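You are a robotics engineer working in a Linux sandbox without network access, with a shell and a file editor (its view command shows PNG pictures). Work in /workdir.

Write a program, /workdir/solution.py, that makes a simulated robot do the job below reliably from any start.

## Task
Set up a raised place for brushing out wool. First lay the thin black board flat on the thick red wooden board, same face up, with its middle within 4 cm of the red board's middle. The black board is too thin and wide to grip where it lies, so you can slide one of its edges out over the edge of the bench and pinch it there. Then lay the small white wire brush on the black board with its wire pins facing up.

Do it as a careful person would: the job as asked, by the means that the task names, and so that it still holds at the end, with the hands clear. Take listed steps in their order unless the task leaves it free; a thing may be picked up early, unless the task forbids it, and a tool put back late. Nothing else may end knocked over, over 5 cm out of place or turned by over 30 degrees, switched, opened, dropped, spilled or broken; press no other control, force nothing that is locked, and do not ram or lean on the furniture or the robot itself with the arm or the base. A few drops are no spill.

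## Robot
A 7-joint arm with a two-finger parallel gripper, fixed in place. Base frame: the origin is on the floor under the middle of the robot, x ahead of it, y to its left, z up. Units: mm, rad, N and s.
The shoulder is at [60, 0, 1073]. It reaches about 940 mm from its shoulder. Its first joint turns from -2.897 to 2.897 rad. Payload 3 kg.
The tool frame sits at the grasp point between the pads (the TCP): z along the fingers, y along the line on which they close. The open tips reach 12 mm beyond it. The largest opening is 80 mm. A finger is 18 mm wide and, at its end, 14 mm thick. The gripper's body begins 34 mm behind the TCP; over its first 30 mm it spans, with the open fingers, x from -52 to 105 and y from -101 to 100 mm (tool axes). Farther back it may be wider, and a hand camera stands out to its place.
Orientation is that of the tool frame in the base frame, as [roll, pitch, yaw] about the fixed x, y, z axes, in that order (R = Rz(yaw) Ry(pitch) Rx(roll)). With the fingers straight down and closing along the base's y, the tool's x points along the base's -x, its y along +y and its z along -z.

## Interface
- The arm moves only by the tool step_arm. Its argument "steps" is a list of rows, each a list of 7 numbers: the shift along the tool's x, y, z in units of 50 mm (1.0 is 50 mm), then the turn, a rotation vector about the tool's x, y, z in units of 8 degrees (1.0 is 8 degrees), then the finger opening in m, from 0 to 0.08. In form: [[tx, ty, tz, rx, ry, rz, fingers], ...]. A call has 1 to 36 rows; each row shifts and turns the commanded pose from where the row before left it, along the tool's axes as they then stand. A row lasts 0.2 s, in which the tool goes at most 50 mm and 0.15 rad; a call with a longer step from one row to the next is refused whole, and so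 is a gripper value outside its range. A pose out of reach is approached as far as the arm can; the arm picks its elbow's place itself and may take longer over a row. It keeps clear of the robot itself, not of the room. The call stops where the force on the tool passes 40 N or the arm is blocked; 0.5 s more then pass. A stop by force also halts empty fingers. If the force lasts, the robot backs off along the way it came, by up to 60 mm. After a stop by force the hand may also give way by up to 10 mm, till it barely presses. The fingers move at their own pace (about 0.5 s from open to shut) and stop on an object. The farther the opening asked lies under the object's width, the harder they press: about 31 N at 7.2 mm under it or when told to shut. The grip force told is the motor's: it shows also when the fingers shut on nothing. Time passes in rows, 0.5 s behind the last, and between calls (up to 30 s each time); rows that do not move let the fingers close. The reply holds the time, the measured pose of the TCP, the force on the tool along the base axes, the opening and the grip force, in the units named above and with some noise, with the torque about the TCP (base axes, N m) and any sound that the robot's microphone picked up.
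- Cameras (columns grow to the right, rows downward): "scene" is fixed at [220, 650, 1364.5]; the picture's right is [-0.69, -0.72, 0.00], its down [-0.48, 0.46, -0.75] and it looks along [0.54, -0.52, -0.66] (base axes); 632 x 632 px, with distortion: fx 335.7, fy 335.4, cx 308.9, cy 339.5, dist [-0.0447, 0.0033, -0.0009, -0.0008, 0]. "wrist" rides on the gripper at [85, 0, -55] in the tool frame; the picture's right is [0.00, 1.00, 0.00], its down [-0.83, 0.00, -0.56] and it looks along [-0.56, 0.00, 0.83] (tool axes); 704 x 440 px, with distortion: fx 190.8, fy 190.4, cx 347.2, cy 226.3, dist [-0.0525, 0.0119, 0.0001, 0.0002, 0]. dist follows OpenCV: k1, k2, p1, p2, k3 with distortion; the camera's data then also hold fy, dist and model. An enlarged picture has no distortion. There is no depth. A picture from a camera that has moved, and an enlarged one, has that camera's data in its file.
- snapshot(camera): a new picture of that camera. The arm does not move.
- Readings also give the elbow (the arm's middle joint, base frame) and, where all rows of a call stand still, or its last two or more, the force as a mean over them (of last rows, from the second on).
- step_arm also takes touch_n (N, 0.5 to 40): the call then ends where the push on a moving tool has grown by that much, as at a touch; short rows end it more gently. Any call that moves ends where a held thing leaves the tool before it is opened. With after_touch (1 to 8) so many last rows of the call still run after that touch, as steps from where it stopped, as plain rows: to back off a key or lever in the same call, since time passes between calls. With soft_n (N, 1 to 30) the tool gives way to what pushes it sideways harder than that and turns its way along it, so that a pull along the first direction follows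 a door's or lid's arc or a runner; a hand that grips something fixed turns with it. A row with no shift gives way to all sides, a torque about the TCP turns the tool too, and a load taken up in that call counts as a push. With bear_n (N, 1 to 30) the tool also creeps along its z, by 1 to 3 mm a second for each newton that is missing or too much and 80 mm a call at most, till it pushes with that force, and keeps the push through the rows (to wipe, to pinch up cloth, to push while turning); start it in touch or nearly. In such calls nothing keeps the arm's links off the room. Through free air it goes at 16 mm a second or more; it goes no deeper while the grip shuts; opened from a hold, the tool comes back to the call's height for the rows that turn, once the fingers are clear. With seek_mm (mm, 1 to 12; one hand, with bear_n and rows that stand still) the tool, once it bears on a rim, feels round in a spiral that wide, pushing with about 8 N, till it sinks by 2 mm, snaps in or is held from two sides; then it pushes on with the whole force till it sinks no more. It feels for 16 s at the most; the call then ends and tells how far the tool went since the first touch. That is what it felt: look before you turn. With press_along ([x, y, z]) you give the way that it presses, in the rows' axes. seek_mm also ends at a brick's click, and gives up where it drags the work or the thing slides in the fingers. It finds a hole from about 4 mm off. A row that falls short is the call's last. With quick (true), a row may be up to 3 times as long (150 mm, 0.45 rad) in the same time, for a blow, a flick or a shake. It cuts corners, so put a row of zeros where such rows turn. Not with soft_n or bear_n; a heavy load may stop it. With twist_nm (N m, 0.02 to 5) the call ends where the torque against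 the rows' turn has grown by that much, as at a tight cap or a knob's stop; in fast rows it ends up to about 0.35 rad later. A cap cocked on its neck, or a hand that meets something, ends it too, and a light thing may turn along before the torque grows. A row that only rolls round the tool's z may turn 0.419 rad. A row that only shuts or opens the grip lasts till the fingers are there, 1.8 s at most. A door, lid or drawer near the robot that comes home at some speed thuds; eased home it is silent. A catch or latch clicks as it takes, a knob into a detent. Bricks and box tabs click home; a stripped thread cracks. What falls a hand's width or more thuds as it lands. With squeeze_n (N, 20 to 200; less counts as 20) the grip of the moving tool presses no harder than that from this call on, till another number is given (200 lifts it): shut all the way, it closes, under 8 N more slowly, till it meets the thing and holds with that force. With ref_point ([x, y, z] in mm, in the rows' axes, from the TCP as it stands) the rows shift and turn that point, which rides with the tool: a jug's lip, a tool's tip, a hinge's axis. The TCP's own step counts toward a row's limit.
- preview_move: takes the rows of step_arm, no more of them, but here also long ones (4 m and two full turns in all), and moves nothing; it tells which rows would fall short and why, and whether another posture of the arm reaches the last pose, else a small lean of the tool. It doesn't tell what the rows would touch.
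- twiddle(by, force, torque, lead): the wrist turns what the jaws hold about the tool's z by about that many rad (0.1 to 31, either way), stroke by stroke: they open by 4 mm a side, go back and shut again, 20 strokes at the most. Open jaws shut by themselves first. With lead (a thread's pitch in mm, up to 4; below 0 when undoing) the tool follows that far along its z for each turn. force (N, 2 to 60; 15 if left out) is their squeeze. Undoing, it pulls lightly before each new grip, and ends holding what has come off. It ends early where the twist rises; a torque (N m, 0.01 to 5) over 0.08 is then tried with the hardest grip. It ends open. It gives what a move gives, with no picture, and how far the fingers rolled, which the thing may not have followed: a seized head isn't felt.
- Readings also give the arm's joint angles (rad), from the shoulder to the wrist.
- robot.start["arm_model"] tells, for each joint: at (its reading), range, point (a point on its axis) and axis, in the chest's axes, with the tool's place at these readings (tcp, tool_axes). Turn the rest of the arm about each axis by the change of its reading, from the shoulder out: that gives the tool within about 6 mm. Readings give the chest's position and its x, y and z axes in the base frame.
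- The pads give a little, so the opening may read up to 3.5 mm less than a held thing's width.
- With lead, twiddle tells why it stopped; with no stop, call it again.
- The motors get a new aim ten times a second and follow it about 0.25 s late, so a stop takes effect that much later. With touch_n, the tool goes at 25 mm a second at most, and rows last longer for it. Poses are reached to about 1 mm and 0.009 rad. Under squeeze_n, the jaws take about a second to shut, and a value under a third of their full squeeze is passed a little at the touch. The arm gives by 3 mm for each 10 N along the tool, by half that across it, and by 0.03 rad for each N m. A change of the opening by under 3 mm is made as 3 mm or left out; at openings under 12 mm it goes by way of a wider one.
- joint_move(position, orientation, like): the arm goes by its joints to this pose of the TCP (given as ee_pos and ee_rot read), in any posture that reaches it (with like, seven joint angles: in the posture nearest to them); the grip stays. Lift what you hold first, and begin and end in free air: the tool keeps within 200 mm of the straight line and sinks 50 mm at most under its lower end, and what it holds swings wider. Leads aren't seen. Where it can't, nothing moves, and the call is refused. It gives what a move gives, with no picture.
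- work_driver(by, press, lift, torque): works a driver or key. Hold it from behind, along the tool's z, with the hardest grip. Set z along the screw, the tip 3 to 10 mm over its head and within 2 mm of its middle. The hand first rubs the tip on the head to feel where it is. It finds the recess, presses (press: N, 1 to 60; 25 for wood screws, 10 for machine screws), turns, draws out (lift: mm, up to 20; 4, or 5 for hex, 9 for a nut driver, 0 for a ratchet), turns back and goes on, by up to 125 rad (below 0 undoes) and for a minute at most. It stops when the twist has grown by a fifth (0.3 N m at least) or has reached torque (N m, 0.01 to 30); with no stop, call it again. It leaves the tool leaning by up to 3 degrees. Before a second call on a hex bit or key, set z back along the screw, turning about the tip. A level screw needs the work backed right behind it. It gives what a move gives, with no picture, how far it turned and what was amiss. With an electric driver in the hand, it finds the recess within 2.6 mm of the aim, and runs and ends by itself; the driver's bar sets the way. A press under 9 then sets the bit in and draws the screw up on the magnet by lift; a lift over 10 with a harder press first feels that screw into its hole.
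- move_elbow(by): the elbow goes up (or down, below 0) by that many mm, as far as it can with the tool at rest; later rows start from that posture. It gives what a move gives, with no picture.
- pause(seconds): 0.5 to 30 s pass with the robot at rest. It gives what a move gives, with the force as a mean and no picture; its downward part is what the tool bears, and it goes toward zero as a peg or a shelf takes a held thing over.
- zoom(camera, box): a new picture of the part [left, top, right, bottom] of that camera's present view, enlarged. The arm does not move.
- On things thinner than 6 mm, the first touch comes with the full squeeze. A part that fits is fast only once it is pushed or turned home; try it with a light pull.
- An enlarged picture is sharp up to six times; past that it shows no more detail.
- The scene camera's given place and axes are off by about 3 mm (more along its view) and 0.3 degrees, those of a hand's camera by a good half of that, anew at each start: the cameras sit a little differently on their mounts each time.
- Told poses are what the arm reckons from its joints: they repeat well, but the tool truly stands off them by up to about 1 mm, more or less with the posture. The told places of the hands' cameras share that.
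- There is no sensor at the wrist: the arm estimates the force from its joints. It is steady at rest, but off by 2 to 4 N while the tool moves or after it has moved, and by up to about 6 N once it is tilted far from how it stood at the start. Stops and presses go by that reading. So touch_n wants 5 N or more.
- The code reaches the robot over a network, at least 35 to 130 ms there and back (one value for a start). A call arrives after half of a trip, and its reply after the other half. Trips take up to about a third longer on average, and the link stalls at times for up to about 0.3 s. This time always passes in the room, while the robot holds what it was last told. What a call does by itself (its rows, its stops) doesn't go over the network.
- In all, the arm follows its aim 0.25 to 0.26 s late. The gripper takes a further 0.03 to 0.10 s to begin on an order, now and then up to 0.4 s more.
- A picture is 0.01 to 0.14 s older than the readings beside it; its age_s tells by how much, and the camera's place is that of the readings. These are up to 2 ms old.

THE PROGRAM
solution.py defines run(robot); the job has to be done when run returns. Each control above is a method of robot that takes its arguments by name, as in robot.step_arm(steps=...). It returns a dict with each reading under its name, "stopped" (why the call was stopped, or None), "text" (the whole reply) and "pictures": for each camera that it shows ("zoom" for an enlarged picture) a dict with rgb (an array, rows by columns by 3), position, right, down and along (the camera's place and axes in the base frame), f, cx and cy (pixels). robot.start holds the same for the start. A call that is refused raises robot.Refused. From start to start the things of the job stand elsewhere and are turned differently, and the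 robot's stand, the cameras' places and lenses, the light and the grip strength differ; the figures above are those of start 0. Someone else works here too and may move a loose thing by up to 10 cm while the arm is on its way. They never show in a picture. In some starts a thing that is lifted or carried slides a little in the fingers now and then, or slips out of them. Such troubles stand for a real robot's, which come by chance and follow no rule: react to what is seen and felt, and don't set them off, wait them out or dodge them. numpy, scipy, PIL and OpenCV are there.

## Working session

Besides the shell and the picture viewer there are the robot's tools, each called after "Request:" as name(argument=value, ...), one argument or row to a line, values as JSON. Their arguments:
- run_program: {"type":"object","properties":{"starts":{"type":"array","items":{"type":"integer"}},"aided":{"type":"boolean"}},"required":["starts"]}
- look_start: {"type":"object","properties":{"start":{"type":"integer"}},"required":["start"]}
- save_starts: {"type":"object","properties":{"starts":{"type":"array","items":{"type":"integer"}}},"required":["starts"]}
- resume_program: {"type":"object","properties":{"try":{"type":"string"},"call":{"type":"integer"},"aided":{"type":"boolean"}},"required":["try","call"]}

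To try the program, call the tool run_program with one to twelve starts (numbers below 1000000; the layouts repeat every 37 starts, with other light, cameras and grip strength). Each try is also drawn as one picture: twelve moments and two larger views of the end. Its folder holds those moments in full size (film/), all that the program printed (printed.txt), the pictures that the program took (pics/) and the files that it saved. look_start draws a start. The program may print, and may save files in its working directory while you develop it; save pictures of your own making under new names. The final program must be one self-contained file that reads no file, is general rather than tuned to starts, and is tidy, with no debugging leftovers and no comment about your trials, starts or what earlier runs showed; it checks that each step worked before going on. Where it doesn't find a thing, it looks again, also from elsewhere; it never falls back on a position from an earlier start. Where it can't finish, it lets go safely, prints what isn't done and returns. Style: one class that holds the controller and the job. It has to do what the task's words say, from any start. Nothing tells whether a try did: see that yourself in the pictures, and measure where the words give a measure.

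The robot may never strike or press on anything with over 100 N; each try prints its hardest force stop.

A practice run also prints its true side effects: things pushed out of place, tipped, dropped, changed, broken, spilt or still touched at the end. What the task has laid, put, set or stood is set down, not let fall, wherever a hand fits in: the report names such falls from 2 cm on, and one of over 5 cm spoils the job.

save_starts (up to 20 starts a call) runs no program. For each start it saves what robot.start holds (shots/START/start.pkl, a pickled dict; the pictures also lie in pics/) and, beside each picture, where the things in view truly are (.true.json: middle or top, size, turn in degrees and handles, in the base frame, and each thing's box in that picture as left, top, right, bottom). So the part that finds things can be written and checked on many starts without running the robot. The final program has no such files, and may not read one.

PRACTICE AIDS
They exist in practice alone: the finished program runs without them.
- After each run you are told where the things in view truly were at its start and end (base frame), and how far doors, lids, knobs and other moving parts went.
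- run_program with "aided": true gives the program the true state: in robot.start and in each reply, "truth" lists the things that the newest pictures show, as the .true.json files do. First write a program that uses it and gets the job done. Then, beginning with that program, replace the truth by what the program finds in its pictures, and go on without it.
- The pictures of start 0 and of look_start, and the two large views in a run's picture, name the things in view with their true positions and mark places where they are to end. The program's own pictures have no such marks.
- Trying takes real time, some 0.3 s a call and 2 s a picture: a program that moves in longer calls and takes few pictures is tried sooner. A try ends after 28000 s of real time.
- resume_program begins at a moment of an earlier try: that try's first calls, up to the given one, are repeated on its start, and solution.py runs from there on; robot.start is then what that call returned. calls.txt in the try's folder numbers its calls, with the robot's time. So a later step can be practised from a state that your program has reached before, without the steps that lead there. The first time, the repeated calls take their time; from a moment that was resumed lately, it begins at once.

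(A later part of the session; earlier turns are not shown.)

View /workdir/tmp_a.png

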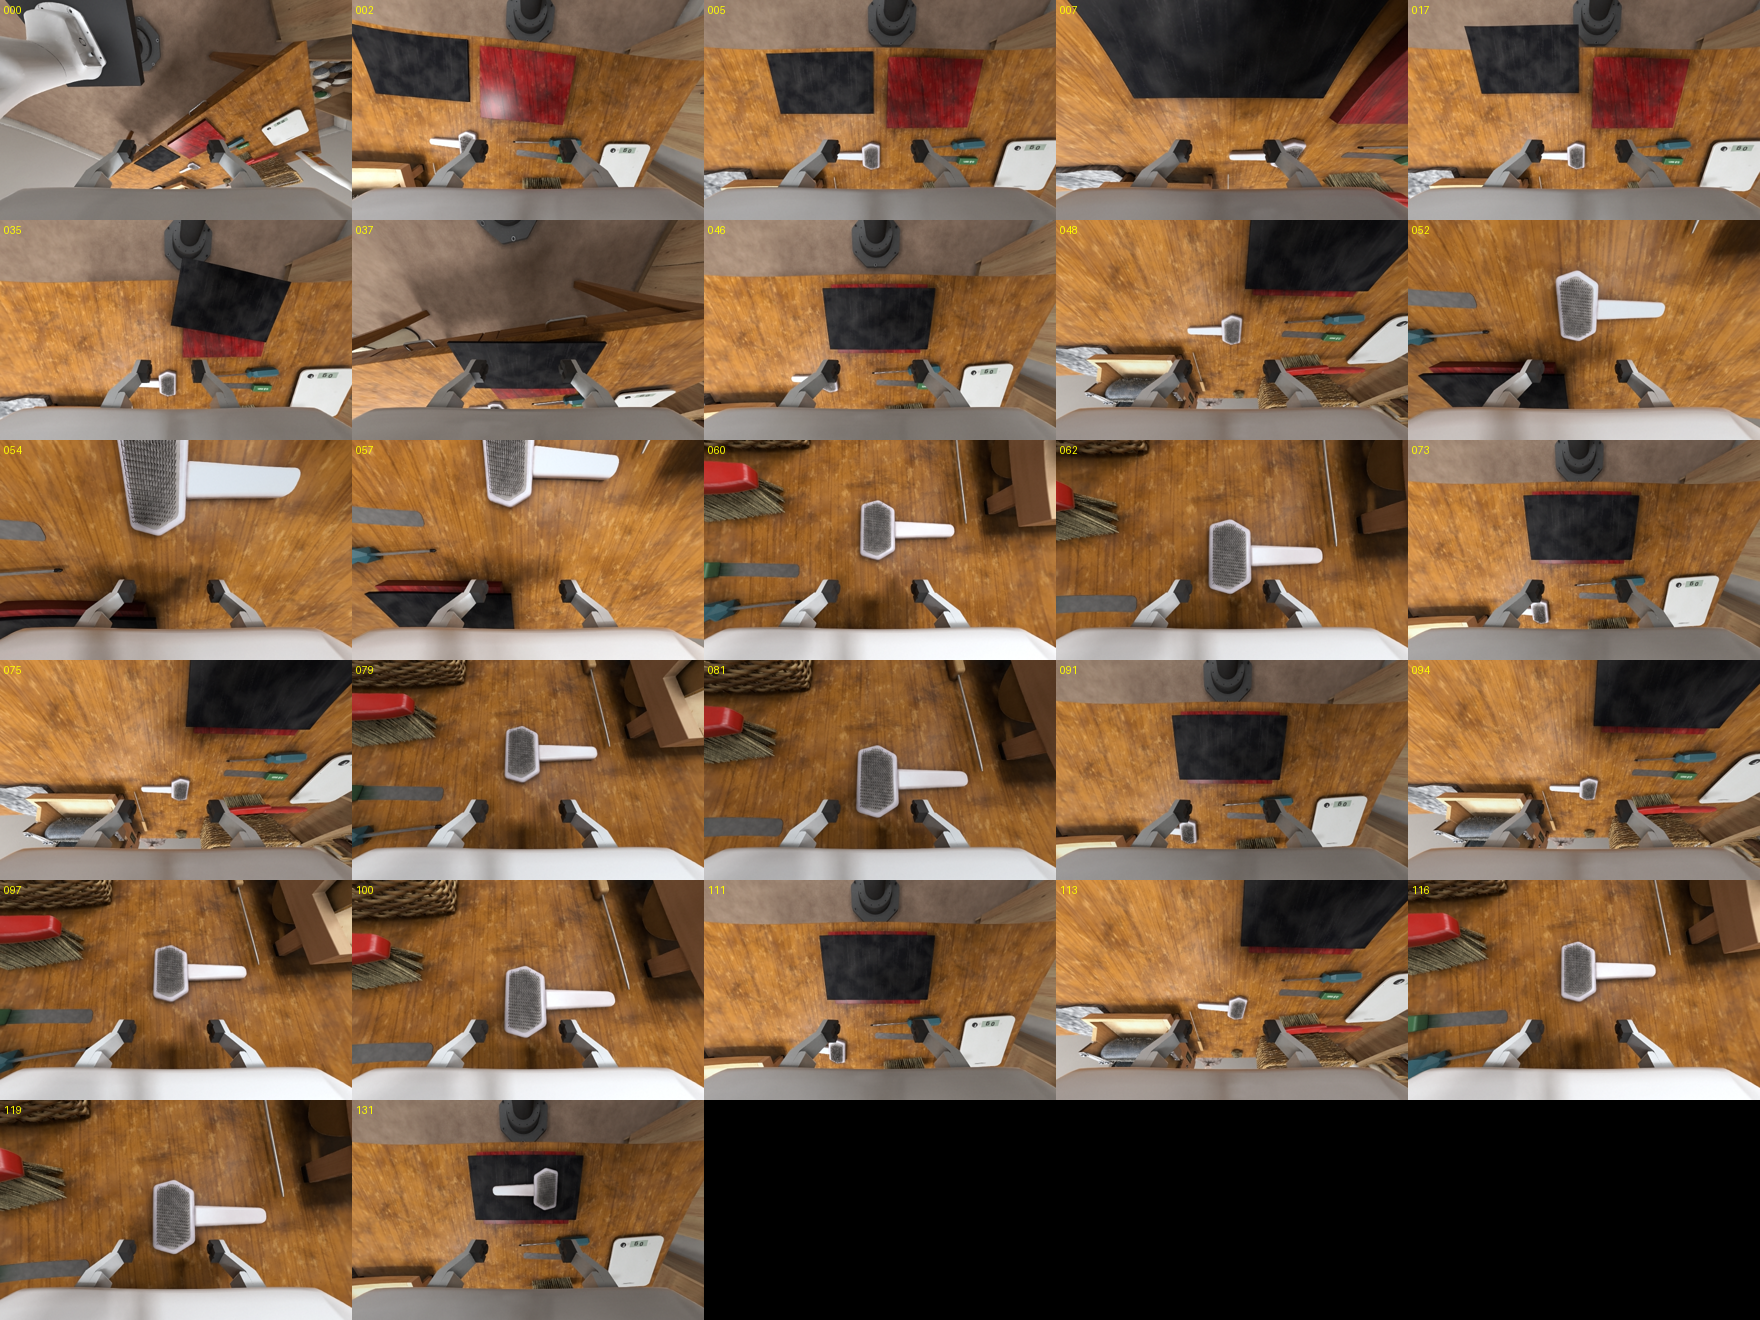

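View /workdir/tmp_b.png

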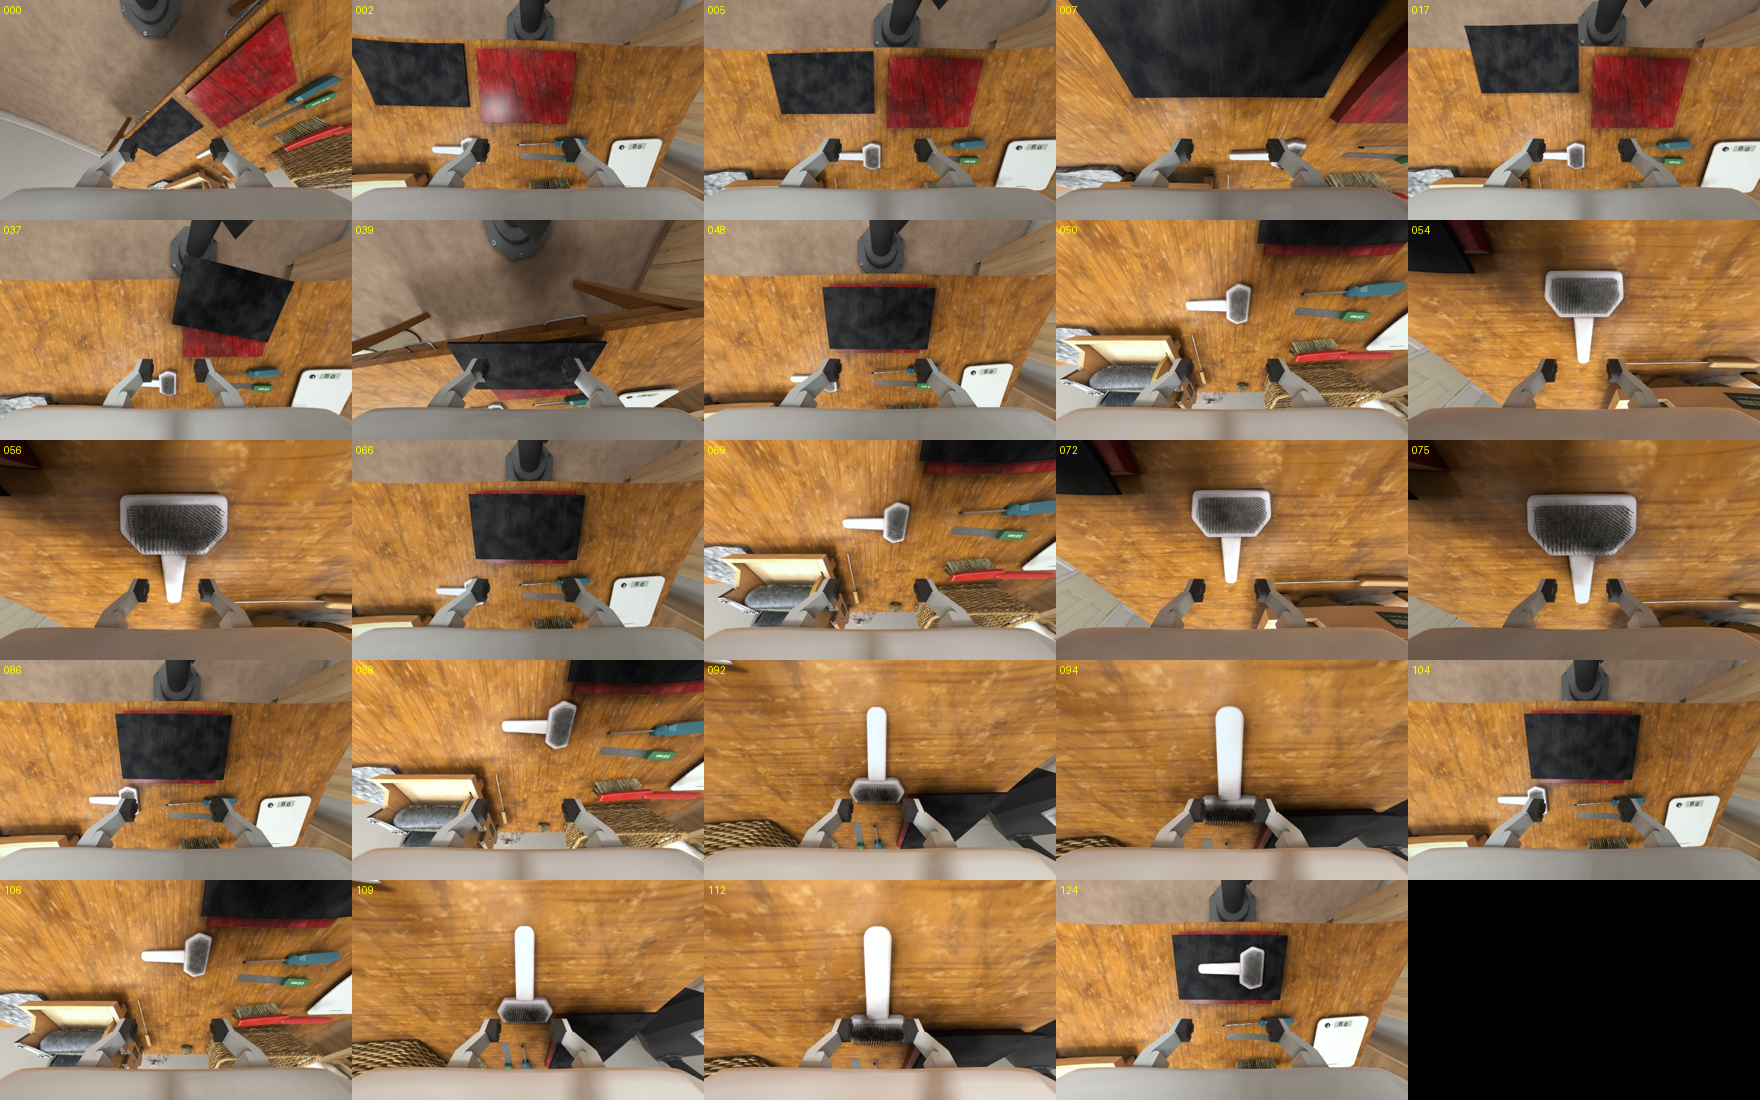

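Request:
run_program(
  starts=[1047,1048,1049,1050,1051,1052,1053,1054,1055,1056,1057,1058],
)

```text
start 1047: the program ran to its end; ended at 107 s after 66 calls; force stops 0; side effects: none; picture: runs/032_start1047/film.png
truly, at the start (base frame, mm): black sorting board middle [488.0, 135.0, 803.0], turned -45.0 degrees; red wooden board middle [283.0, 382.0, 809.0], turned 45.0 degrees; wire slicker brush middle [597.0, 364.0, 812.0], turned 45.0 degrees; cross-tip screwdriver middle [338.0, 565.0, 813.0], turned -41.0 degrees; thin gap gauge middle [377.0, 617.0, 807.0], turned -48.0 degrees; tool drawer middle [241.0, 510.0, 695.0], slid to 0.0 (shut 0.0, open 300.0); hand brush middle [421.0, 746.0, 839.0], turned -39.0 degrees
truly, at the end (base frame, mm): black sorting board middle [281.0, 383.0, 821.0], turned -45.0 degrees; red wooden board middle [283.0, 382.0, 809.0], turned 45.0 degrees; wire slicker brush middle [280.0, 388.0, 837.0], turned 45.0 degrees; cross-tip screwdriver middle [338.0, 565.0, 813.0], turned -41.0 degrees; thin gap gauge middle [377.0, 617.0, 807.0], turned -48.0 degrees; tool drawer middle [241.0, 510.0, 695.0], slid to 0.0 (shut 0.0, open 300.0); hand brush middle [421.0, 746.0, 839.0], turned -39.0 degrees; wool scale tare button middle [176.0, 741.0, 819.0], slid to -0.0 (shut 0.0, open 2.0)
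truly, parts that move: tool drawer slides from 0 (shut) to 300 (open) mm: 0 at the start, 0 to 0 on the way, 0 at the end; wool scale tare button slides from 0 (shut) to 2 (open) mm: -0 at the start, -0 to -0 on the way, -0 at the end; card drawer slides from 0 (shut) to 300 (open) mm: 0 at the start, 0 to 0 on the way, 0 at the end; small drum turns from 0 (shut) to 360 (open) degrees: 0 at the start, 0 to 0 on the way, 0 at the end; wing drawer slides from 0 (shut) to 300 (open) mm: 0 at the start, 0 to 0 on the way, 0 at the end; pulley side bearing block slides from -2 (shut) to 4 (open) mm: 0.1 at the start, 0.1 to 0.1 on the way, 0.1 at the end; pulley side front block screw turns from 0 (shut) to 360 (open) degrees: -0 at the start, -0 to -0 on the way, -0 at the end; pulley side rear block screw turns from 0 (shut) to 360 (open) degrees: -0 at the start, -0 to -0 on the way, -0 at the end
Done.

start 1048: the program ran to its end; ended at 105 s after 60 calls; force stops 0; side effects: none; picture: runs/032_start1048/film.png
truly, at the start (base frame, mm): black sorting board middle [665.0, 170.0, 803.0], turned -45.0 degrees; red wooden board middle [460.0, 417.0, 809.0], turned 45.0 degrees; wire slicker brush middle [774.0, 400.0, 812.0], turned 45.0 degrees
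truly, at the end (base frame, mm): black sorting board middle [456.0, 417.0, 821.0], turned -45.0 degrees; red wooden board middle [460.0, 417.0, 809.0], turned 45.0 degrees; wire slicker brush middle [452.0, 412.0, 837.0], turned 46.0 degrees; cross-tip screwdriver middle [515.0, 600.0, 813.0], turned -41.0 degrees; thin gap gauge middle [554.0, 653.0, 807.0], turned -48.0 degrees; hand brush middle [598.0, 781.0, 839.0], turned -39.0 degrees; wool scale tare button middle [353.0, 776.0, 819.0], slid to -0.0 (shut 0.0, open 2.0)
truly, parts that move: tool drawer slides from 0 (shut) to 300 (open) mm: 0 at the start, 0 to 0 on the way, 0 at the end; wool scale tare button slides from 0 (shut) to 2 (open) mm: -0 at the start, -0 to -0 on the way, -0 at the end; small drum turns from 0 (shut) to 360 (open) degrees: 0 at the start, 0 to 0 on the way, 0 at the end; pulley side front block screw turns from 0 (shut) to 360 (open) degrees: -0 at the start, -0 to -0 on the way, -0 at the end; card drawer slides from 0 (shut) to 300 (open) mm: 0 at the start, 0 to 0 on the way, 0 at the end; pulley side rear cap screw turns from 0 (shut) to 360 (open) degrees: -0 at the start, -0 to -0 on the way, -0 at the end; pulley side bearing block slides from -2 (shut) to 4 (open) mm: 0.1 at the start, 0.1 to 0.1 on the way, 0.1 at the end; pulley side rear block screw turns from 0 (shut) to 360 (open) degrees: -0 at the start, -0 to -0 on the way, -0 at the end
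Done.

start 1049: the program ran to its end; ended at 94 s after 54 calls; force stops 0; side effects: none; picture: runs/032_start1049/film.png
truly, at the start (base frame, mm): black sorting board middle [523.0, 241.0, 803.0], turned -45.0 degrees; red wooden board middle [318.0, 488.0, 809.0], turned 45.0 degrees; wire slicker brush middle [633.0, 470.0, 812.0], turned 45.0 degrees
truly, at the end (base frame, mm): black sorting board middle [317.0, 487.0, 821.0], turned -45.0 degrees; red wooden board middle [318.0, 488.0, 809.0], turned 45.0 degrees; wire slicker brush middle [317.0, 486.0, 837.0], turned 45.0 degrees; cross-tip screwdriver middle [374.0, 671.0, 813.0], turned -41.0 degrees; thin gap gauge middle [412.0, 724.0, 807.0], turned -48.0 degrees; hand brush middle [456.0, 852.0, 839.0], turned -39.0 degrees; wool scale tare button middle [211.0, 847.0, 819.0], slid to -0.0 (shut 0.0, open 2.0)
truly, parts that move: tool drawer slides from 0 (shut) to 300 (open) mm: 0 at the start, 0 to 0 on the way, 0 at the end; pulley side front cap screw turns from 0 (shut) to 360 (open) degrees: -0 at the start, -0 to -0 on the way, -0 at the end; small drum turns from 0 (shut) to 360 (open) degrees: 0 at the start, 0 to 0 on the way, 0 at the end; pulley side front block screw turns from 0 (shut) to 360 (open) degrees: -0 at the start, -0 to -0 on the way, -0 at the end; wool scale tare button slides from 0 (shut) to 2 (open) mm: -0 at the start, -0 to -0 on the way, -0 at the end; card drawer slides from 0 (shut) to 300 (open) mm: 0 at the start, 0 to 0 on the way, 0 at the end; pulley side bearing block slides from -2 (shut) to 4 (open) mm: 0.1 at the start, 0.1 to 0.1 on the way, 0.1 at the end; pulley side rear block screw turns from 0 (shut) to 360 (open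) degrees: -0 at the start, -0 to -0 on the way, -0 at the end
Done.

start 1050: the program ran to its end; ended at 108 s after 60 calls; force stops 0; side effects: none; picture: runs/032_start1050/film.png
truly, at the start (base frame, mm): black sorting board middle [594.0, 240.0, 803.0], turned -45.0 degrees; red wooden board middle [389.0, 488.0, 809.0], turned 45.0 degrees; wire slicker brush middle [704.0, 470.0, 812.0], turned 45.0 degrees
truly, at the end (base frame, mm): black sorting board middle [392.0, 488.0, 821.0], turned -45.0 degrees; red wooden board middle [389.0, 488.0, 809.0], turned 45.0 degrees; wire slicker brush middle [392.0, 487.0, 837.0], turned 45.0 degrees; cross-tip screwdriver middle [445.0, 671.0, 813.0], turned -41.0 degrees; thin gap gauge middle [483.0, 723.0, 807.0], turned -48.0 degrees; tool drawer middle [347.0, 616.0, 695.0], slid to 0.0 (shut 0.0, open 300.0); hand brush middle [527.0, 852.0, 839.0], turned -39.0 degrees; wool scale tare button middle [282.0, 847.0, 819.0], slid to -0.0 (shut 0.0, open 2.0)
truly, parts that move: tool drawer slides from 0 (shut) to 300 (open) mm: 0 at the start, 0 to 0 on the way, 0 at the end; wool scale tare button slides from 0 (shut) to 2 (open) mm: -0 at the start, -0 to -0 on the way, -0 at the end; card drawer slides from 0 (shut) to 300 (open) mm: 0 at the start, 0 to 0 on the way, 0 at the end; small drum turns from 0 (shut) to 360 (open) degrees: 0 at the start, 0 to 0 on the way, 0 at the end; pulley side rear cap screw turns from 0 (shut) to 360 (open) degrees: -0 at the start, -0 to -0 on the way, -0 at the end; pulley side front block screw turns from 0 (shut) to 360 (open) degrees: -0 at the start, -0 to -0 on the way, -0 at the end; pulley side bearing block slides from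 -2 (shut) to 4 (open) mm: 0.1 at the start, 0.1 to 0.1 on the way, 0.1 at the end
Done.

start 1051: the program ran to its end; ended at 100 s after 54 calls; force stops 0; side effects: none; picture: runs/032_start1051/film.png
truly, at the start (base frame, mm): black sorting board middle [559.0, 134.0, 803.0], turned -45.0 degrees; red wooden board middle [354.0, 382.0, 809.0], turned 45.0 degrees; wire slicker brush middle [668.0, 364.0, 812.0], turned 45.0 degrees; card drawer middle [665.0, 156.0, 695.0], slid to 0.0 (shut 0.0, open 300.0)
truly, at the end (base frame, mm): black sorting board middle [355.0, 380.0, 821.0], turned -45.0 degrees; red wooden board middle [354.0, 382.0, 809.0], turned 45.0 degrees; wire slicker brush middle [355.0, 381.0, 837.0], turned 46.0 degrees; cross-tip screwdriver middle [409.0, 565.0, 813.0], turned -41.0 degrees; thin gap gauge middle [447.0, 617.0, 807.0], turned -48.0 degrees; hand brush middle [492.0, 746.0, 839.0], turned -39.0 degrees; wool scale tare button middle [247.0, 740.0, 819.0], slid to -0.0 (shut 0.0, open 2.0)
truly, parts that move: card drawer slides from 0 (shut) to 300 (open) mm: 0 at the start, 0 to 0 on the way, 0 at the end; wool scale tare button slides from 0 (shut) to 2 (open) mm: -0 at the start, -0 to -0 on the way, -0 at the end; small drum turns from 0 (shut) to 360 (open) degrees: 0 at the start, 0 to 0 on the way, 0 at the end; tool drawer slides from 0 (shut) to 300 (open) mm: 0 at the start, 0 to 0 on the way, 0 at the end; pulley side bearing block slides from -2 (shut) to 4 (open) mm: 0.1 at the start, 0.1 to 0.1 on the way, 0.1 at the end; pulley side front block screw turns from 0 (shut) to 360 (open) degrees: -0 at the start, -0 to -0 on the way, -0 at the end
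Done.

start 1052: the program ran to its end; ended at 94 s after 54 calls; force stops 0; side effects: none; picture: runs/032_start1052/film.png
truly, at the start (base frame, mm): black sorting board middle [594.0, 170.0, 803.0], turned -45.0 degrees; red wooden board middle [389.0, 417.0, 809.0], turned 45.0 degrees; wire slicker brush middle [704.0, 400.0, 812.0], turned 45.0 degrees; cross-tip screwdriver middle [445.0, 600.0, 813.0], turned -41.0 degrees; tool drawer middle [347.0, 545.0, 695.0], slid to 0.0 (shut 0.0, open 300.0); thin gap gauge middle [483.0, 653.0, 807.0], turned -48.0 degrees; wool scale tare button middle [282.0, 776.0, 819.0], slid to -0.0 (shut 0.0, open 2.0); hand brush middle [527.0, 781.0, 839.0], turned -39.0 degrees
truly, at the end (base frame, mm): black sorting board middle [390.0, 418.0, 821.0], turned -45.0 degrees; red wooden board middle [389.0, 417.0, 809.0], turned 45.0 degrees; wire slicker brush middle [392.0, 420.0, 837.0], turned 46.0 degrees; cross-tip screwdriver middle [445.0, 600.0, 813.0], turned -41.0 degrees; thin gap gauge middle [483.0, 653.0, 807.0], turned -48.0 degrees; tool drawer middle [347.0, 545.0, 695.0], slid to 0.0 (shut 0.0, open 300.0); hand brush middle [527.0, 781.0, 839.0], turned -39.0 degrees; wool scale tare button middle [282.0, 776.0, 819.0], slid to -0.0 (shut 0.0, open 2.0)
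truly, parts that move: tool drawer slides from 0 (shut) to 300 (open) mm: 0 at the start, 0 to 0 on the way, 0 at the end; wool scale tare button slides from 0 (shut) to 2 (open) mm: -0 at the start, -0 to -0 on the way, -0 at the end; card drawer slides from 0 (shut) to 300 (open) mm: 0 at the start, 0 to 0 on the way, 0 at the end; small drum turns from 0 (shut) to 360 (open) degrees: 0 at the start, 0 to 0 on the way, 0 at the end; wing drawer slides from 0 (shut) to 300 (open) mm: 0 at the start, 0 to 0 on the way, 0 at the end; pulley side bearing block slides from -2 (shut) to 4 (open) mm: 0.1 at the start, 0.1 to 0.1 on the way, 0.1 at the end; pulley side front block screw turns from 0 (shut) to 360 (open) degrees: -0 at the start, -0 to -0 on the way, -0 at the end; pulley side rear block screw turns from 0 (shut) to 360 (open) degrees: -0 at the start, -0 to -0 on the way, -0 at the end
Done.

start 1053: the program ran to its end; ended at 97 s after 54 calls; force stops 0; side effects: none; picture: runs/032_start1053/film.png
truly, at the start (base frame, mm): black sorting board middle [665.0, 170.0, 803.0], turned -45.0 degrees; red wooden board middle [459.0, 417.0, 809.0], turned 45.0 degrees; wire slicker brush middle [774.0, 400.0, 812.0], turned 45.0 degrees; cross-tip screwdriver middle [515.0, 600.0, 813.0], turned -41.0 degrees; tool drawer middle [417.0, 545.0, 695.0], slid to 0.0 (shut 0.0, open 300.0)
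truly, at the end (base frame, mm): black sorting board middle [457.0, 418.0, 821.0], turned -45.0 degrees; red wooden board middle [459.0, 417.0, 809.0], turned 45.0 degrees; wire slicker brush middle [455.0, 412.0, 837.0], turned 45.0 degrees; cross-tip screwdriver middle [515.0, 600.0, 813.0], turned -41.0 degrees; thin gap gauge middle [553.0, 653.0, 807.0], turned -48.0 degrees; tool drawer middle [417.0, 545.0, 695.0], slid to 0.0 (shut 0.0, open 300.0); hand brush middle [597.0, 781.0, 839.0], turned -39.0 degrees; wool scale tare button middle [352.0, 776.0, 819.0], slid to -0.0 (shut 0.0, open 2.0)
truly, parts that move: tool drawer slides from 0 (shut) to 300 (open) mm: 0 at the start, 0 to 0 on the way, 0 at the end; wool scale tare button slides from 0 (shut) to 2 (open) mm: -0 at the start, -0 to -0 on the way, -0 at the end; card drawer slides from 0 (shut) to 300 (open) mm: 0 at the start, 0 to 0 on the way, 0 at the end; small drum turns from 0 (shut) to 360 (open) degrees: 0 at the start, 0 to 0 on the way, 0 at the end; wing drawer slides from 0 (shut) to 300 (open) mm: 0 at the start, 0 to 0 on the way, 0 at the end; pulley side rear cap screw turns from 0 (shut) to 360 (open) degrees: -0 at the start, -0 to -0 on the way, -0 at the end; pulley side front block screw turns from 0 (shut) to 360 (open) degrees: -0 at the start, -0 to -0 on the way, -0 at the end; pulley side bearing block slides from -2 (shut) to 4 (open) mm: 0.1 at the start, 0.1 to 0.1 on the way, 0.1 at the end
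Done.

start 1054: the program ran to its end; ended at 127 s after 76 calls; force stops 0; side effects: none; picture: runs/032_start1054/film.png
truly, at the start (base frame, mm): black sorting board middle [665.0, 170.0, 803.0], turned -45.0 degrees; red wooden board middle [460.0, 417.0, 809.0], turned 45.0 degrees; wire slicker brush middle [774.0, 400.0, 812.0], turned 45.0 degrees
truly, at the end (base frame, mm): black sorting board middle [458.0, 417.0, 821.0], turned -45.0 degrees; red wooden board middle [460.0, 417.0, 809.0], turned 45.0 degrees; wire slicker brush middle [458.0, 415.0, 837.0], turned 45.0 degrees; cross-tip screwdriver middle [515.0, 600.0, 813.0], turned -41.0 degrees; thin gap gauge middle [554.0, 653.0, 807.0], turned -48.0 degrees; hand brush middle [598.0, 781.0, 839.0], turned -39.0 degrees; wool scale tare button middle [353.0, 776.0, 819.0], slid to -0.0 (shut 0.0, open 2.0)
truly, parts that move: tool drawer slides from 0 (shut) to 300 (open) mm: 0 at the start, 0 to 0 on the way, 0 at the end; wool scale tare button slides from 0 (shut) to 2 (open) mm: -0 at the start, -0 to -0 on the way, -0 at the end; pulley side front cap screw turns from 0 (shut) to 360 (open) degrees: -0 at the start, -0 to -0 on the way, -0 at the end; small drum turns from 0 (shut) to 360 (open) degrees: 0 at the start, 0 to 0 on the way, 0 at the end; card drawer slides from 0 (shut) to 300 (open) mm: 0 at the start, 0 to 0 on the way, 0 at the end; pulley side rear cap screw turns from 0 (shut) to 360 (open) degrees: -0 at the start, -0 to -0 on the way, -0 at the end; pulley side front block screw turns from 0 (shut) to 360 (open) degrees: -0 at the start, -0 to -0 on the way, -0 at the end; pulley side bearing block slides from -2 (shut) to 4 (open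) mm: 0.1 at the start, 0.1 to 0.1 on the way, 0.1 at the end
Done.

start 1055: the program ran to its end; ended at 96 s after 54 calls; force stops 0; side effects: none; picture: runs/032_start1055/film.png
truly, at the start (base frame, mm): black sorting board middle [594.0, 99.0, 803.0], turned -45.0 degrees; red wooden board middle [389.0, 347.0, 809.0], turned 45.0 degrees; wire slicker brush middle [703.0, 329.0, 812.0], turned 45.0 degrees; cross-tip screwdriver middle [444.0, 530.0, 813.0], turned -41.0 degrees; wool scale tare button middle [282.0, 705.0, 819.0], slid to -0.0 (shut 0.0, open 2.0); thin gap gauge middle [483.0, 582.0, 807.0], turned -48.0 degrees; wool scale middle [297.0, 806.0, 809.0], turned -41.0 degrees; hand brush middle [527.0, 711.0, 839.0], turned -39.0 degrees
truly, at the end (base frame, mm): black sorting board middle [387.0, 346.0, 821.0], turned -45.0 degrees; red wooden board middle [389.0, 347.0, 809.0], turned 45.0 degrees; wire slicker brush middle [385.0, 344.0, 837.0], turned 45.0 degrees; cross-tip screwdriver middle [444.0, 530.0, 813.0], turned -41.0 degrees; thin gap gauge middle [483.0, 582.0, 807.0], turned -48.0 degrees; hand brush middle [527.0, 711.0, 839.0], turned -39.0 degrees; wool scale tare button middle [282.0, 705.0, 819.0], slid to -0.0 (shut 0.0, open 2.0)
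truly, parts that move: wool scale tare button slides from 0 (shut) to 2 (open) mm: -0 at the start, -0 to -0 on the way, -0 at the end; small drum turns from 0 (shut) to 360 (open) degrees: 0 at the start, 0 to 0 on the way, 0 at the end; tool drawer slides from 0 (shut) to 300 (open) mm: 0 at the start, 0 to 0 on the way, 0 at the end; card drawer slides from 0 (shut) to 300 (open) mm: 0 at the start, 0 to 0 on the way, 0 at the end; pulley side front block screw turns from 0 (shut) to 360 (open) degrees: -0 at the start, -0 to -0 on the way, -0 at the end; pulley side bearing block slides from -2 (shut) to 4 (open) mm: 0.1 at the start, 0.1 to 0.1 on the way, 0.1 at the end
Done.

start 1056: the program ran to its end; ended at 100 s after 54 calls; force stops 0; side effects: none; picture: runs/032_start1056/film.png
truly, at the start (base frame, mm): black sorting board middle [559.0, 134.0, 803.0], turned -45.0 degrees; red wooden board middle [354.0, 382.0, 809.0], turned 45.0 degrees; wire slicker brush middle [668.0, 364.0, 812.0], turned 45.0 degrees
truly, at the end (base frame, mm): black sorting board middle [352.0, 382.0, 821.0], turned -45.0 degrees; red wooden board middle [354.0, 382.0, 809.0], turned 45.0 degrees; wire slicker brush middle [349.0, 383.0, 837.0], turned 45.0 degrees; cross-tip screwdriver middle [409.0, 565.0, 813.0], turned -41.0 degrees; thin gap gauge middle [447.0, 617.0, 807.0], turned -48.0 degrees; hand brush middle [492.0, 746.0, 839.0], turned -39.0 degrees; wool scale tare button middle [247.0, 740.0, 819.0], slid to -0.0 (shut 0.0, open 2.0)
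truly, parts that move: tool drawer slides from 0 (shut) to 300 (open) mm: 0 at the start, 0 to 0 on the way, 0 at the end; wool scale tare button slides from 0 (shut) to 2 (open) mm: -0 at the start, -0 to -0 on the way, -0 at the end; small drum turns from 0 (shut) to 360 (open) degrees: 0 at the start, 0 to 0 on the way, 0 at the end; pulley side front block screw turns from 0 (shut) to 360 (open) degrees: -0 at the start, -0 to -0 on the way, -0 at the end; card drawer slides from 0 (shut) to 300 (open) mm: 0 at the start, 0 to 0 on the way, 0 at the end; pulley side bearing block slides from -2 (shut) to 4 (open) mm: 0.1 at the start, 0.1 to 0.1 on the way, 0.1 at the end
Done.

start 1057: the program ran to its end; ended at 109 s after 62 calls; force stops 0; side effects: none; picture: runs/032_start1057/film.png
truly, at the start (base frame, mm): black sorting board middle [629.0, 205.0, 803.0], turned -45.0 degrees; red wooden board middle [424.0, 453.0, 809.0], turned 45.0 degrees; wire slicker brush middle [739.0, 435.0, 812.0], turned 45.0 degrees; cross-tip screwdriver middle [480.0, 636.0, 813.0], turned -41.0 degrees; tool drawer middle [382.0, 580.0, 695.0], slid to 0.0 (shut 0.0, open 300.0)
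truly, at the end (base frame, mm): black sorting board middle [422.0, 452.0, 821.0], turned -46.0 degrees; red wooden board middle [424.0, 453.0, 809.0], turned 45.0 degrees; wire slicker brush middle [419.0, 449.0, 837.0], turned 44.0 degrees; cross-tip screwdriver middle [480.0, 636.0, 813.0], turned -41.0 degrees; thin gap gauge middle [518.0, 688.0, 807.0], turned -48.0 degrees; hand brush middle [562.0, 817.0, 839.0], turned -39.0 degrees; wool scale tare button middle [317.0, 811.0, 819.0], slid to -0.0 (shut 0.0, open 2.0)
truly, parts that move: tool drawer slides from 0 (shut) to 300 (open) mm: 0 at the start, 0 to 0 on the way, 0 at the end; wool scale tare button slides from 0 (shut) to 2 (open) mm: -0 at the start, -0 to -0 on the way, -0 at the end; small drum turns from 0 (shut) to 360 (open) degrees: 0 at the start, 0 to 0 on the way, 0 at the end; card drawer slides from 0 (shut) to 300 (open) mm: 0 at the start, 0 to 0 on the way, 0 at the end; pulley side rear cap screw turns from 0 (shut) to 360 (open) degrees: -0 at the start, -0 to -0 on the way, -0 at the end; pulley side front block screw turns from 0 (shut) to 360 (open) degrees: -0 at the start, -0 to -0 on the way, -0 at the end; pulley side bearing block slides from -2 (shut) to 4 (open) mm: 0.1 at the start, 0.1 to 0.1 on the way, 0.1 at the end
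Done.

start 1058: the program ran to its end; ended at 100 s after 54 calls; force stops 0; side effects: none; picture: runs/032_start1058/film.png
truly, at the start (base frame, mm): black sorting board middle [665.0, 170.0, 803.0], turned -45.0 degrees; red wooden board middle [459.0, 417.0, 809.0], turned 45.0 degrees; wire slicker brush middle [774.0, 400.0, 812.0], turned 45.0 degrees; wool scale tare button middle [352.0, 776.0, 819.0], slid to -0.0 (shut 0.0, open 2.0); cross-tip screwdriver middle [515.0, 600.0, 813.0], turned -41.0 degrees; tool drawer middle [417.0, 545.0, 695.0], slid to 0.0 (shut 0.0, open 300.0)
truly, at the end (base frame, mm): black sorting board middle [459.0, 417.0, 821.0], turned -45.0 degrees; red wooden board middle [459.0, 417.0, 809.0], turned 45.0 degrees; wire slicker brush middle [459.0, 417.0, 837.0], turned 45.0 degrees; cross-tip screwdriver middle [515.0, 600.0, 813.0], turned -41.0 degrees; thin gap gauge middle [553.0, 653.0, 807.0], turned -48.0 degrees; wool scale tare button middle [352.0, 776.0, 819.0], slid to -0.0 (shut 0.0, open 2.0)
truly, parts that move: wool scale tare button slides from 0 (shut) to 2 (open) mm: -0 at the start, -0 to -0 on the way, -0 at the end; tool drawer slides from 0 (shut) to 300 (open) mm: 0 at the start, 0 to 0 on the way, 0 at the end; card drawer slides from 0 (shut) to 300 (open) mm: 0 at the start, 0 to 0 on the way, 0 at the end; pulley side rear cap screw turns from 0 (shut) to 360 (open) degrees: -0 at the start, -0 to -0 on the way, -0 at the end; pulley side front block screw turns from 0 (shut) to 360 (open) degrees: -0 at the start, -0 to -0 on the way, -0 at the end; small drum turns from 0 (shut) to 360 (open) degrees: 0 at the start, 0 to 0 on the way, 0 at the end; pulley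 side bearing block slides from -2 (shut) to 4 (open) mm: 0.1 at the start, 0.1 to 0.1 on the way, 0.1 at the end
Done.
```

```bash
cd /workdir && cat > grips.py <<'E'
import sys,glob
for d in sorted(sum((glob.glob(f'runs/{p}_start*') for p in sys.argv[1:]),[])):
    rows=[l.split() for l in open(d+'/calls.txt') if l.strip()]
    t=[float(r[1]) for r in rows]; k=[r[3] for r in rows]
    # a descent to the brush: snapshot, step, snapshot, then a step of about 4 s
    n=sum(1 for i in range(3,len(rows)) if k[i]=='step_arm' and k[i-1]=='snapshot' and k[i-3]=='snapshot' and k[i-2]=='step_arm' and 3.5<t[i]-t[i-1]<4.8 and t[i-1]-t[i-3]<2.0)
    # board carries: joint move followed by 8+ steps without a snapshot
    c=sum(1 for i in range(len(rows)-7) if k[i]=='joint_move' and all(x=='step_arm' for x in k[i+1:i+6]))
    print(d[5:],len(rows),'calls; brush grips',n,'; board pinches',c)
E
python3 grips.py 030 031 032
```

```text
030_start1023 54 calls; brush grips 1 ; board pinches 1
030_start1024 56 calls; brush grips 1 ; board pinches 1
030_start1025 60 calls; brush grips 1 ; board pinches 1
030_start1026 83 calls; brush grips 2 ; board pinches 1
030_start1027 66 calls; brush grips 1 ; board pinches 1
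030_start1028 54 calls; brush grips 1 ; board pinches 1
030_start1029 97 calls; brush grips 3 ; board pinches 1
030_start1030 54 calls; brush grips 1 ; board pinches 1
030_start1031 84 calls; brush grips 3 ; board pinches 1
030_start1032 54 calls; brush grips 1 ; board pinches 1
030_start1033 69 calls; brush grips 2 ; board pinches 1
030_start1034 63 calls; brush grips 1 ; board pinches 1
031_start1035 54 calls; brush grips 1 ; board pinches 1
031_start1036 67 calls; brush grips 1 ; board pinches 1
031_start1037 54 calls; brush grips 1 ; board pinches 1
031_start1038 63 calls; brush grips 1 ; board pinches 1
031_start1039 79 calls; brush grips 2 ; board pinches 1
031_start1040 107 calls; brush grips 4 ; board pinches 1
031_start1041 54 calls; brush grips 1 ; board pinches 1
031_start1042 72 calls; brush grips 1 ; board pinches 1
031_start1043 54 calls; brush grips 1 ; board pinches 1
031_start1044 101 calls; brush grips 4 ; board pinches 1
031_start1045 54 calls; brush grips 1 ; board pinches 1
031_start1046 54 calls; brush grips 1 ; board pinches 1
032_start1047 66 calls; brush grips 1 ; board pinches 1
032_start1048 60 calls; brush grips 1 ; board pinches 1
032_start1049 54 calls; brush grips 1 ; board pinches 1
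032_start1050 60 calls; brush grips 1 ; board pinches 1
032_start1051 54 calls; brush grips 1 ; board pinches 1
032_start1052 54 calls; brush grips 1 ; board pinches 1
032_start1053 54 calls; brush grips 1 ; board pinches 1
032_start1054 76 calls; brush grips 2 ; board pinches 1
032_start1055 54 calls; brush grips 1 ; board pinches 1
032_start1056 54 calls; brush grips 1 ; board pinches 1
032_start1057 62 calls; brush grips 0 ; board pinches 1
032_start1058 54 calls; brush grips 1 ; board pinches 1
```

```bash
cd /workdir && cat dbg.py
```

```text
# ---- development logging ----
import functools, traceback, time as _time
np.set_printoptions(linewidth=220, suppress=True, precision=1)
_log = open('log.txt', 'w')
def L(*a): print(*a, file=_log, flush=True)
_N = np.array([1, 1, 0]) / 2 ** .5; _T = np.array([1, -1, 0]) / 2 ** .5
def tnz(p): return np.array([p @ _T, p @ _N, p[2]])
TRUTH = {}
def held(o):
    if o['finger_force'] < 8: return ''
    t = TRUTH.get('black' if abs(o['ee_rot'][0]) < 2.2 else 'wire')
    return f"HELD {tnz(np.array(t['centre']))} y{t['yaw']} tilt{t['tilt']} {t['foot_top_z']}" if t else ''
class Spy:
    def __init__(s, r): s.r = r; s.start = r.start; s.Refused = r.Refused; s.n = 0; s.note(r.start)
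    def note(s, o):
        for x in o.get('truth') or []: TRUTH[x['name'].split()[0]] = x
    def __getattr__(s, k):
        def f(**kw):
            s.n += 1
            try: o = getattr(s.r, k)(**kw)
            except s.Refused as e: L('   REFUSED', k, e); raise
            s.note(o)
            if 'ee_pos' in o:
                extra = [l for l in o['text'].split('\n') if ':' not in l[:45] or 'sound' in l or 'hear' in l]
                L(f"   {s.n} {k[:5]} t{o['time_s']} {tnz(np.array(o['ee_pos']))} F{o['force']} gap {o['finger_gap']}/{o['finger_force']} q{np.array(o['joint angles']).round(1)}", (o['stopped'] or '')[:60], *([] if o['stopped'] else extra), held(o))
            else: L(f'   {s.n} {k} {kw}')
            return o
        return f
def err(th):
    if th is None: return 'None'
    t = TRUTH.get({'black': 'black', 'red': 'red', 'white': 'wire'}[th.kind.colour])
    o = f"{th.kind.colour} {tnz(at(th.xy, th.z))} yaw {np.degrees(th.yaw):.1f} sh {th.share:.2f} iv {th.in_view:.2f}" + (' LEANS' if th.slope.any() else '')
    if t:
        e = tnz(at(th.xy - t['centre'][:2], th.z + (12.5 if th.kind is BRUSH else th.kind.thick / 2) - t['centre'][2]))
        o += f" ERR {e} {np.degrees(wrap(th.yaw - np.radians(t['yaw']), np.pi / 2)):.1f} tilt {t['tilt']}"
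    return o
def show(o):
    if isinstance(o, Record):
        if hasattr(o, 'rgb'): return 'view'
        if hasattr(o, 'share'): return err(o)
        return {k: (round(float(v), 2) if np.isscalar(v) and not isinstance(v, str) else v) for k, v in vars(o).items() if np.size(v) < 8 and k != 'kind'}
    return o
def wrapm(name, enter):
    f = getattr(Job, name)
    @functools.wraps(f)
    def g(self, *a, **k):
        if enter: L('>', name)
        o = f(self, *a, **k)
        if o is not None or not enter: L('  <', name, show(o))
        if name == 'find_edge' and o:
            t = TRUTH.get('red'); L('    edge', round(self.edge, 1), round(np.degrees(bearing(self.inward)), 2), 'red-edge', round(self.red.xy @ self.inward - self.edge - 130, 1))
        if name == 'see_boards' and o: L('    RED', err(self.red)); L('    BLACK', err(self.black), 'miss', round(np.linalg.norm(self.black.xy - self.red.xy), 1))
        if name == 'see_brush' and o: L('    BRUSH', err(self.brush))
        return o
    setattr(Job, name, g)
for n in 'survey push_uphill slide_out carry centre reach_brush lay_brush look_for_brush'.split(): wrapm(n, True)
for n in 'fit find_edge see_boards see_brush plan_carry choose_grip lower_to'.split(): wrapm(n, False)
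_prep = Job.prepare; _cnt = [0]
def prep(self, picture, camera):
    import pickle, copy, inspect
    if TRUTH:
        why = [f.function for f in inspect.stack()[1:9] if f.function not in ('g', 'picture', 'look_from', '<genexpr>', '<listcomp>')][0]
        st = {k: v for k, v in vars(self).items() if k != 'robot'}
        pic = dict(picture); pic['rgb'] = cv2.imencode('.png', pic['rgb'])[1]
        pickle.dump(dict(pic=pic, camera=camera, why=why, state=st, truth=dict(TRUTH)), open(f'view{_cnt[0]:02d}.pkl', 'wb')); L('   view', _cnt[0], why); _cnt[0] += 1
    return _prep(self, picture, camera)
Job.prepare = prep
_run = run
def run(robot):
    try: _run(Spy(robot))
    except Exception: L(traceback.format_exc()); raise
```

```bash
cd /workdir && cp main.py main_v10.py && cat main.py dbg.py > solution.py && awk '{printf "%s:%s%s ", $1,$2,substr($4,1,2)}' runs/032_start1057/calls.txt
```

```text
1:3.4jo 2:3.5sn 3:5.6st 4:5.7sn 5:7.8st 6:7.9sn 7:9.2st 8:15.2st 9:16.0st 10:18.4st 11:19.2st 12:20.2st 13:22.0st 14:22.1sn 15:25.7jo 16:27.4st 17:29.2st 18:30.6st 19:32.2st 20:33.8st 21:41.2st 22:44.0st 23:45.4st 24:46.8st 25:49.2st 26:50.8st 27:54.0jo 28:54.2sn 29:56.6st 30:56.8sn 31:58.0st 32:60.6st 33:63.1st 34:63.9st 35:64.9st 36:66.5st 37:66.6sn 38:69.1st 39:69.3sn 40:72.5jo 41:73.7st 42:73.8sn 43:75.3st 44:75.4sn 45:77.0st 46:79.8jo 47:81.0st 48:81.0sn 49:83.3st 50:83.4sn 51:85.6st 52:85.7sn 53:89.7st 54:91.2st 55:92.5st 56:97.0st 57:99.6st 58:101.4st 59:102.6st 60:103.8st 61:108.5jo 62:108.6sn 
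```

Request:
run_program(
  starts=[1029,1031,1040,1044],
  aided=true,
)

```text
start 1029: the program ran to its end; ended at 156 s after 99 calls; force stops 0; side effects: none; picture: runs/033_start1029/film.png
truly, at the start (base frame, mm): black sorting board middle [488.0, 134.0, 803.0], turned -45.0 degrees; red wooden board middle [283.0, 382.0, 809.0], turned 45.0 degrees; wire slicker brush middle [598.0, 364.0, 812.0], turned 45.0 degrees
truly, at the end (base frame, mm): black sorting board middle [282.0, 381.0, 821.0], turned -45.0 degrees; red wooden board middle [283.0, 382.0, 809.0], turned 45.0 degrees; wire slicker brush middle [280.0, 377.0, 837.0], turned 45.0 degrees; cross-tip screwdriver middle [338.0, 565.0, 813.0], turned -41.0 degrees; thin gap gauge middle [377.0, 617.0, 807.0], turned -48.0 degrees; hand brush middle [421.0, 746.0, 839.0], turned -39.0 degrees; wool scale tare button middle [176.0, 740.0, 819.0], slid to -0.0 (shut 0.0, open 2.0)
truly, parts that move: tool drawer slides from 0 (shut) to 300 (open) mm: 0 at the start, 0 to 0 on the way, 0 at the end; small drum turns from 0 (shut) to 360 (open) degrees: 0 at the start, 0 to 0 on the way, 0 at the end; pulley side front block screw turns from 0 (shut) to 360 (open) degrees: -0 at the start, -0 to -0 on the way, -0 at the end; card drawer slides from 0 (shut) to 300 (open) mm: 0 at the start, 0 to 0 on the way, 0 at the end; wool scale tare button slides from 0 (shut) to 2 (open) mm: -0 at the start, -0 to -0 on the way, -0 at the end; pulley side bearing block slides from -2 (shut) to 4 (open) mm: 0.1 at the start, 0.1 to 0.1 on the way, 0.1 at the end; pulley side rear block screw turns from 0 (shut) to 360 (open) degrees: -0 at the start, -0 to -0 on the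 way, -0 at the end; pulley side rear cap screw turns from 0 (shut) to 360 (open) degrees: -0 at the start, -0 to -0 on the way, -0 at the end
Done.

start 1031: the program ran to its end; ended at 105 s after 60 calls; force stops 0; side effects: none; picture: runs/033_start1031/film.png
truly, at the start (base frame, mm): black sorting board middle [559.0, 134.0, 803.0], turned -45.0 degrees; red wooden board middle [354.0, 382.0, 809.0], turned 45.0 degrees; wire slicker brush middle [668.0, 364.0, 812.0], turned 45.0 degrees; cross-tip screwdriver middle [409.0, 565.0, 813.0], turned -41.0 degrees; thin gap gauge middle [447.0, 617.0, 807.0], turned -48.0 degrees; tool drawer middle [311.0, 509.0, 695.0], slid to 0.0 (shut 0.0, open 300.0); hand brush middle [492.0, 746.0, 839.0], turned -39.0 degrees; wool scale tare button middle [247.0, 740.0, 819.0], slid to -0.0 (shut 0.0, open 2.0)
truly, at the end (base frame, mm): black sorting board middle [353.0, 382.0, 821.0], turned -45.0 degrees; red wooden board middle [354.0, 382.0, 809.0], turned 45.0 degrees; wire slicker brush middle [350.0, 384.0, 837.0], turned 45.0 degrees; cross-tip screwdriver middle [409.0, 565.0, 813.0], turned -41.0 degrees; thin gap gauge middle [447.0, 617.0, 807.0], turned -48.0 degrees; tool drawer middle [311.0, 509.0, 695.0], slid to 0.0 (shut 0.0, open 300.0); hand brush middle [492.0, 746.0, 839.0], turned -39.0 degrees; wool scale tare button middle [247.0, 740.0, 819.0], slid to -0.0 (shut 0.0, open 2.0)
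truly, parts that move: tool drawer slides from 0 (shut) to 300 (open) mm: 0 at the start, 0 to 0 on the way, 0 at the end; wool scale tare button slides from 0 (shut) to 2 (open) mm: -0 at the start, -0 to -0 on the way, -0 at the end; card drawer slides from 0 (shut) to 300 (open) mm: 0 at the start, 0 to 0 on the way, 0 at the end; small drum turns from 0 (shut) to 360 (open) degrees: 0 at the start, 0 to 0 on the way, 0 at the end; wing drawer slides from 0 (shut) to 300 (open) mm: 0 at the start, 0 to 0 on the way, 0 at the end; pulley side front block screw turns from 0 (shut) to 360 (open) degrees: -0 at the start, -0 to -0 on the way, -0 at the end; pulley side bearing block slides from -2 (shut) to 4 (open) mm: 0.1 at the start, 0.1 to 0.1 on the way, 0.1 at the end
Done.

start 1040: the program ran to its end; ended at 101 s after 61 calls; force stops 0; side effects: none; picture: runs/033_start1040/film.png
truly, at the start (base frame, mm): black sorting board middle [665.0, 241.0, 803.0], turned -45.0 degrees; red wooden board middle [459.0, 488.0, 809.0], turned 45.0 degrees; wire slicker brush middle [774.0, 471.0, 812.0], turned 45.0 degrees
truly, at the end (base frame, mm): black sorting board middle [457.0, 489.0, 821.0], turned -45.0 degrees; red wooden board middle [459.0, 488.0, 809.0], turned 45.0 degrees; wire slicker brush middle [458.0, 487.0, 837.0], turned 44.0 degrees; cross-tip screwdriver middle [515.0, 671.0, 813.0], turned -41.0 degrees; thin gap gauge middle [553.0, 724.0, 807.0], turned -48.0 degrees; hand brush middle [597.0, 852.0, 839.0], turned -39.0 degrees; wool scale tare button middle [352.0, 847.0, 819.0], slid to -0.0 (shut 0.0, open 2.0)
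truly, parts that move: tool drawer slides from 0 (shut) to 300 (open) mm: 0 at the start, 0 to 0 on the way, 0 at the end; wool scale tare button slides from 0 (shut) to 2 (open) mm: -0 at the start, -0 to -0 on the way, -0 at the end; small drum turns from 0 (shut) to 360 (open) degrees: 0 at the start, 0 to 0 on the way, 0 at the end; card drawer slides from 0 (shut) to 300 (open) mm: 0 at the start, 0 to 0 on the way, 0 at the end; pulley side front cap screw turns from 0 (shut) to 360 (open) degrees: -0 at the start, -0 to -0 on the way, -0 at the end; pulley side rear cap screw turns from 0 (shut) to 360 (open) degrees: -0 at the start, -0 to -0 on the way, -0 at the end
Done.

start 1044: the program ran to its end; ended at 120 s after 73 calls; force stops 0; side effects: none; picture: runs/033_start1044/film.png
truly, at the start (base frame, mm): black sorting board middle [629.0, 134.0, 803.0], turned -45.0 degrees; red wooden board middle [424.0, 382.0, 809.0], turned 45.0 degrees; wire slicker brush middle [739.0, 364.0, 812.0], turned 45.0 degrees
truly, at the end (base frame, mm): black sorting board middle [422.0, 381.0, 821.0], turned -45.0 degrees; red wooden board middle [424.0, 382.0, 809.0], turned 45.0 degrees; wire slicker brush middle [423.0, 380.0, 837.0], turned 42.0 degrees; cross-tip screwdriver middle [480.0, 565.0, 813.0], turned -41.0 degrees; thin gap gauge middle [518.0, 617.0, 807.0], turned -48.0 degrees; tool drawer middle [382.0, 509.0, 695.0], slid to 0.0 (shut 0.0, open 300.0); hand brush middle [562.0, 746.0, 839.0], turned -39.0 degrees; wool scale tare button middle [317.0, 740.0, 819.0], slid to -0.0 (shut 0.0, open 2.0)
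truly, parts that move: tool drawer slides from 0 (shut) to 300 (open) mm: 0 at the start, 0 to 0 on the way, 0 at the end; wool scale tare button slides from 0 (shut) to 2 (open) mm: -0 at the start, -0 to -0 on the way, -0 at the end; card drawer slides from 0 (shut) to 300 (open) mm: 0 at the start, 0 to 0 on the way, 0 at the end; small drum turns from 0 (shut) to 360 (open) degrees: 0 at the start, 0 to 0 on the way, 0 at the end; pulley side bearing block slides from -2 (shut) to 4 (open) mm: 0.1 at the start, 0.1 to 0.1 on the way, 0.1 at the end; pulley side rear cap screw turns from 0 (shut) to 360 (open) degrees: -0 at the start, -0 to -0 on the way, -0 at the end; pulley side front block screw turns from 0 (shut) to 360 (open) degrees: -0 at the start, -0 to -0 on the way, -0 at the end
Done.
```

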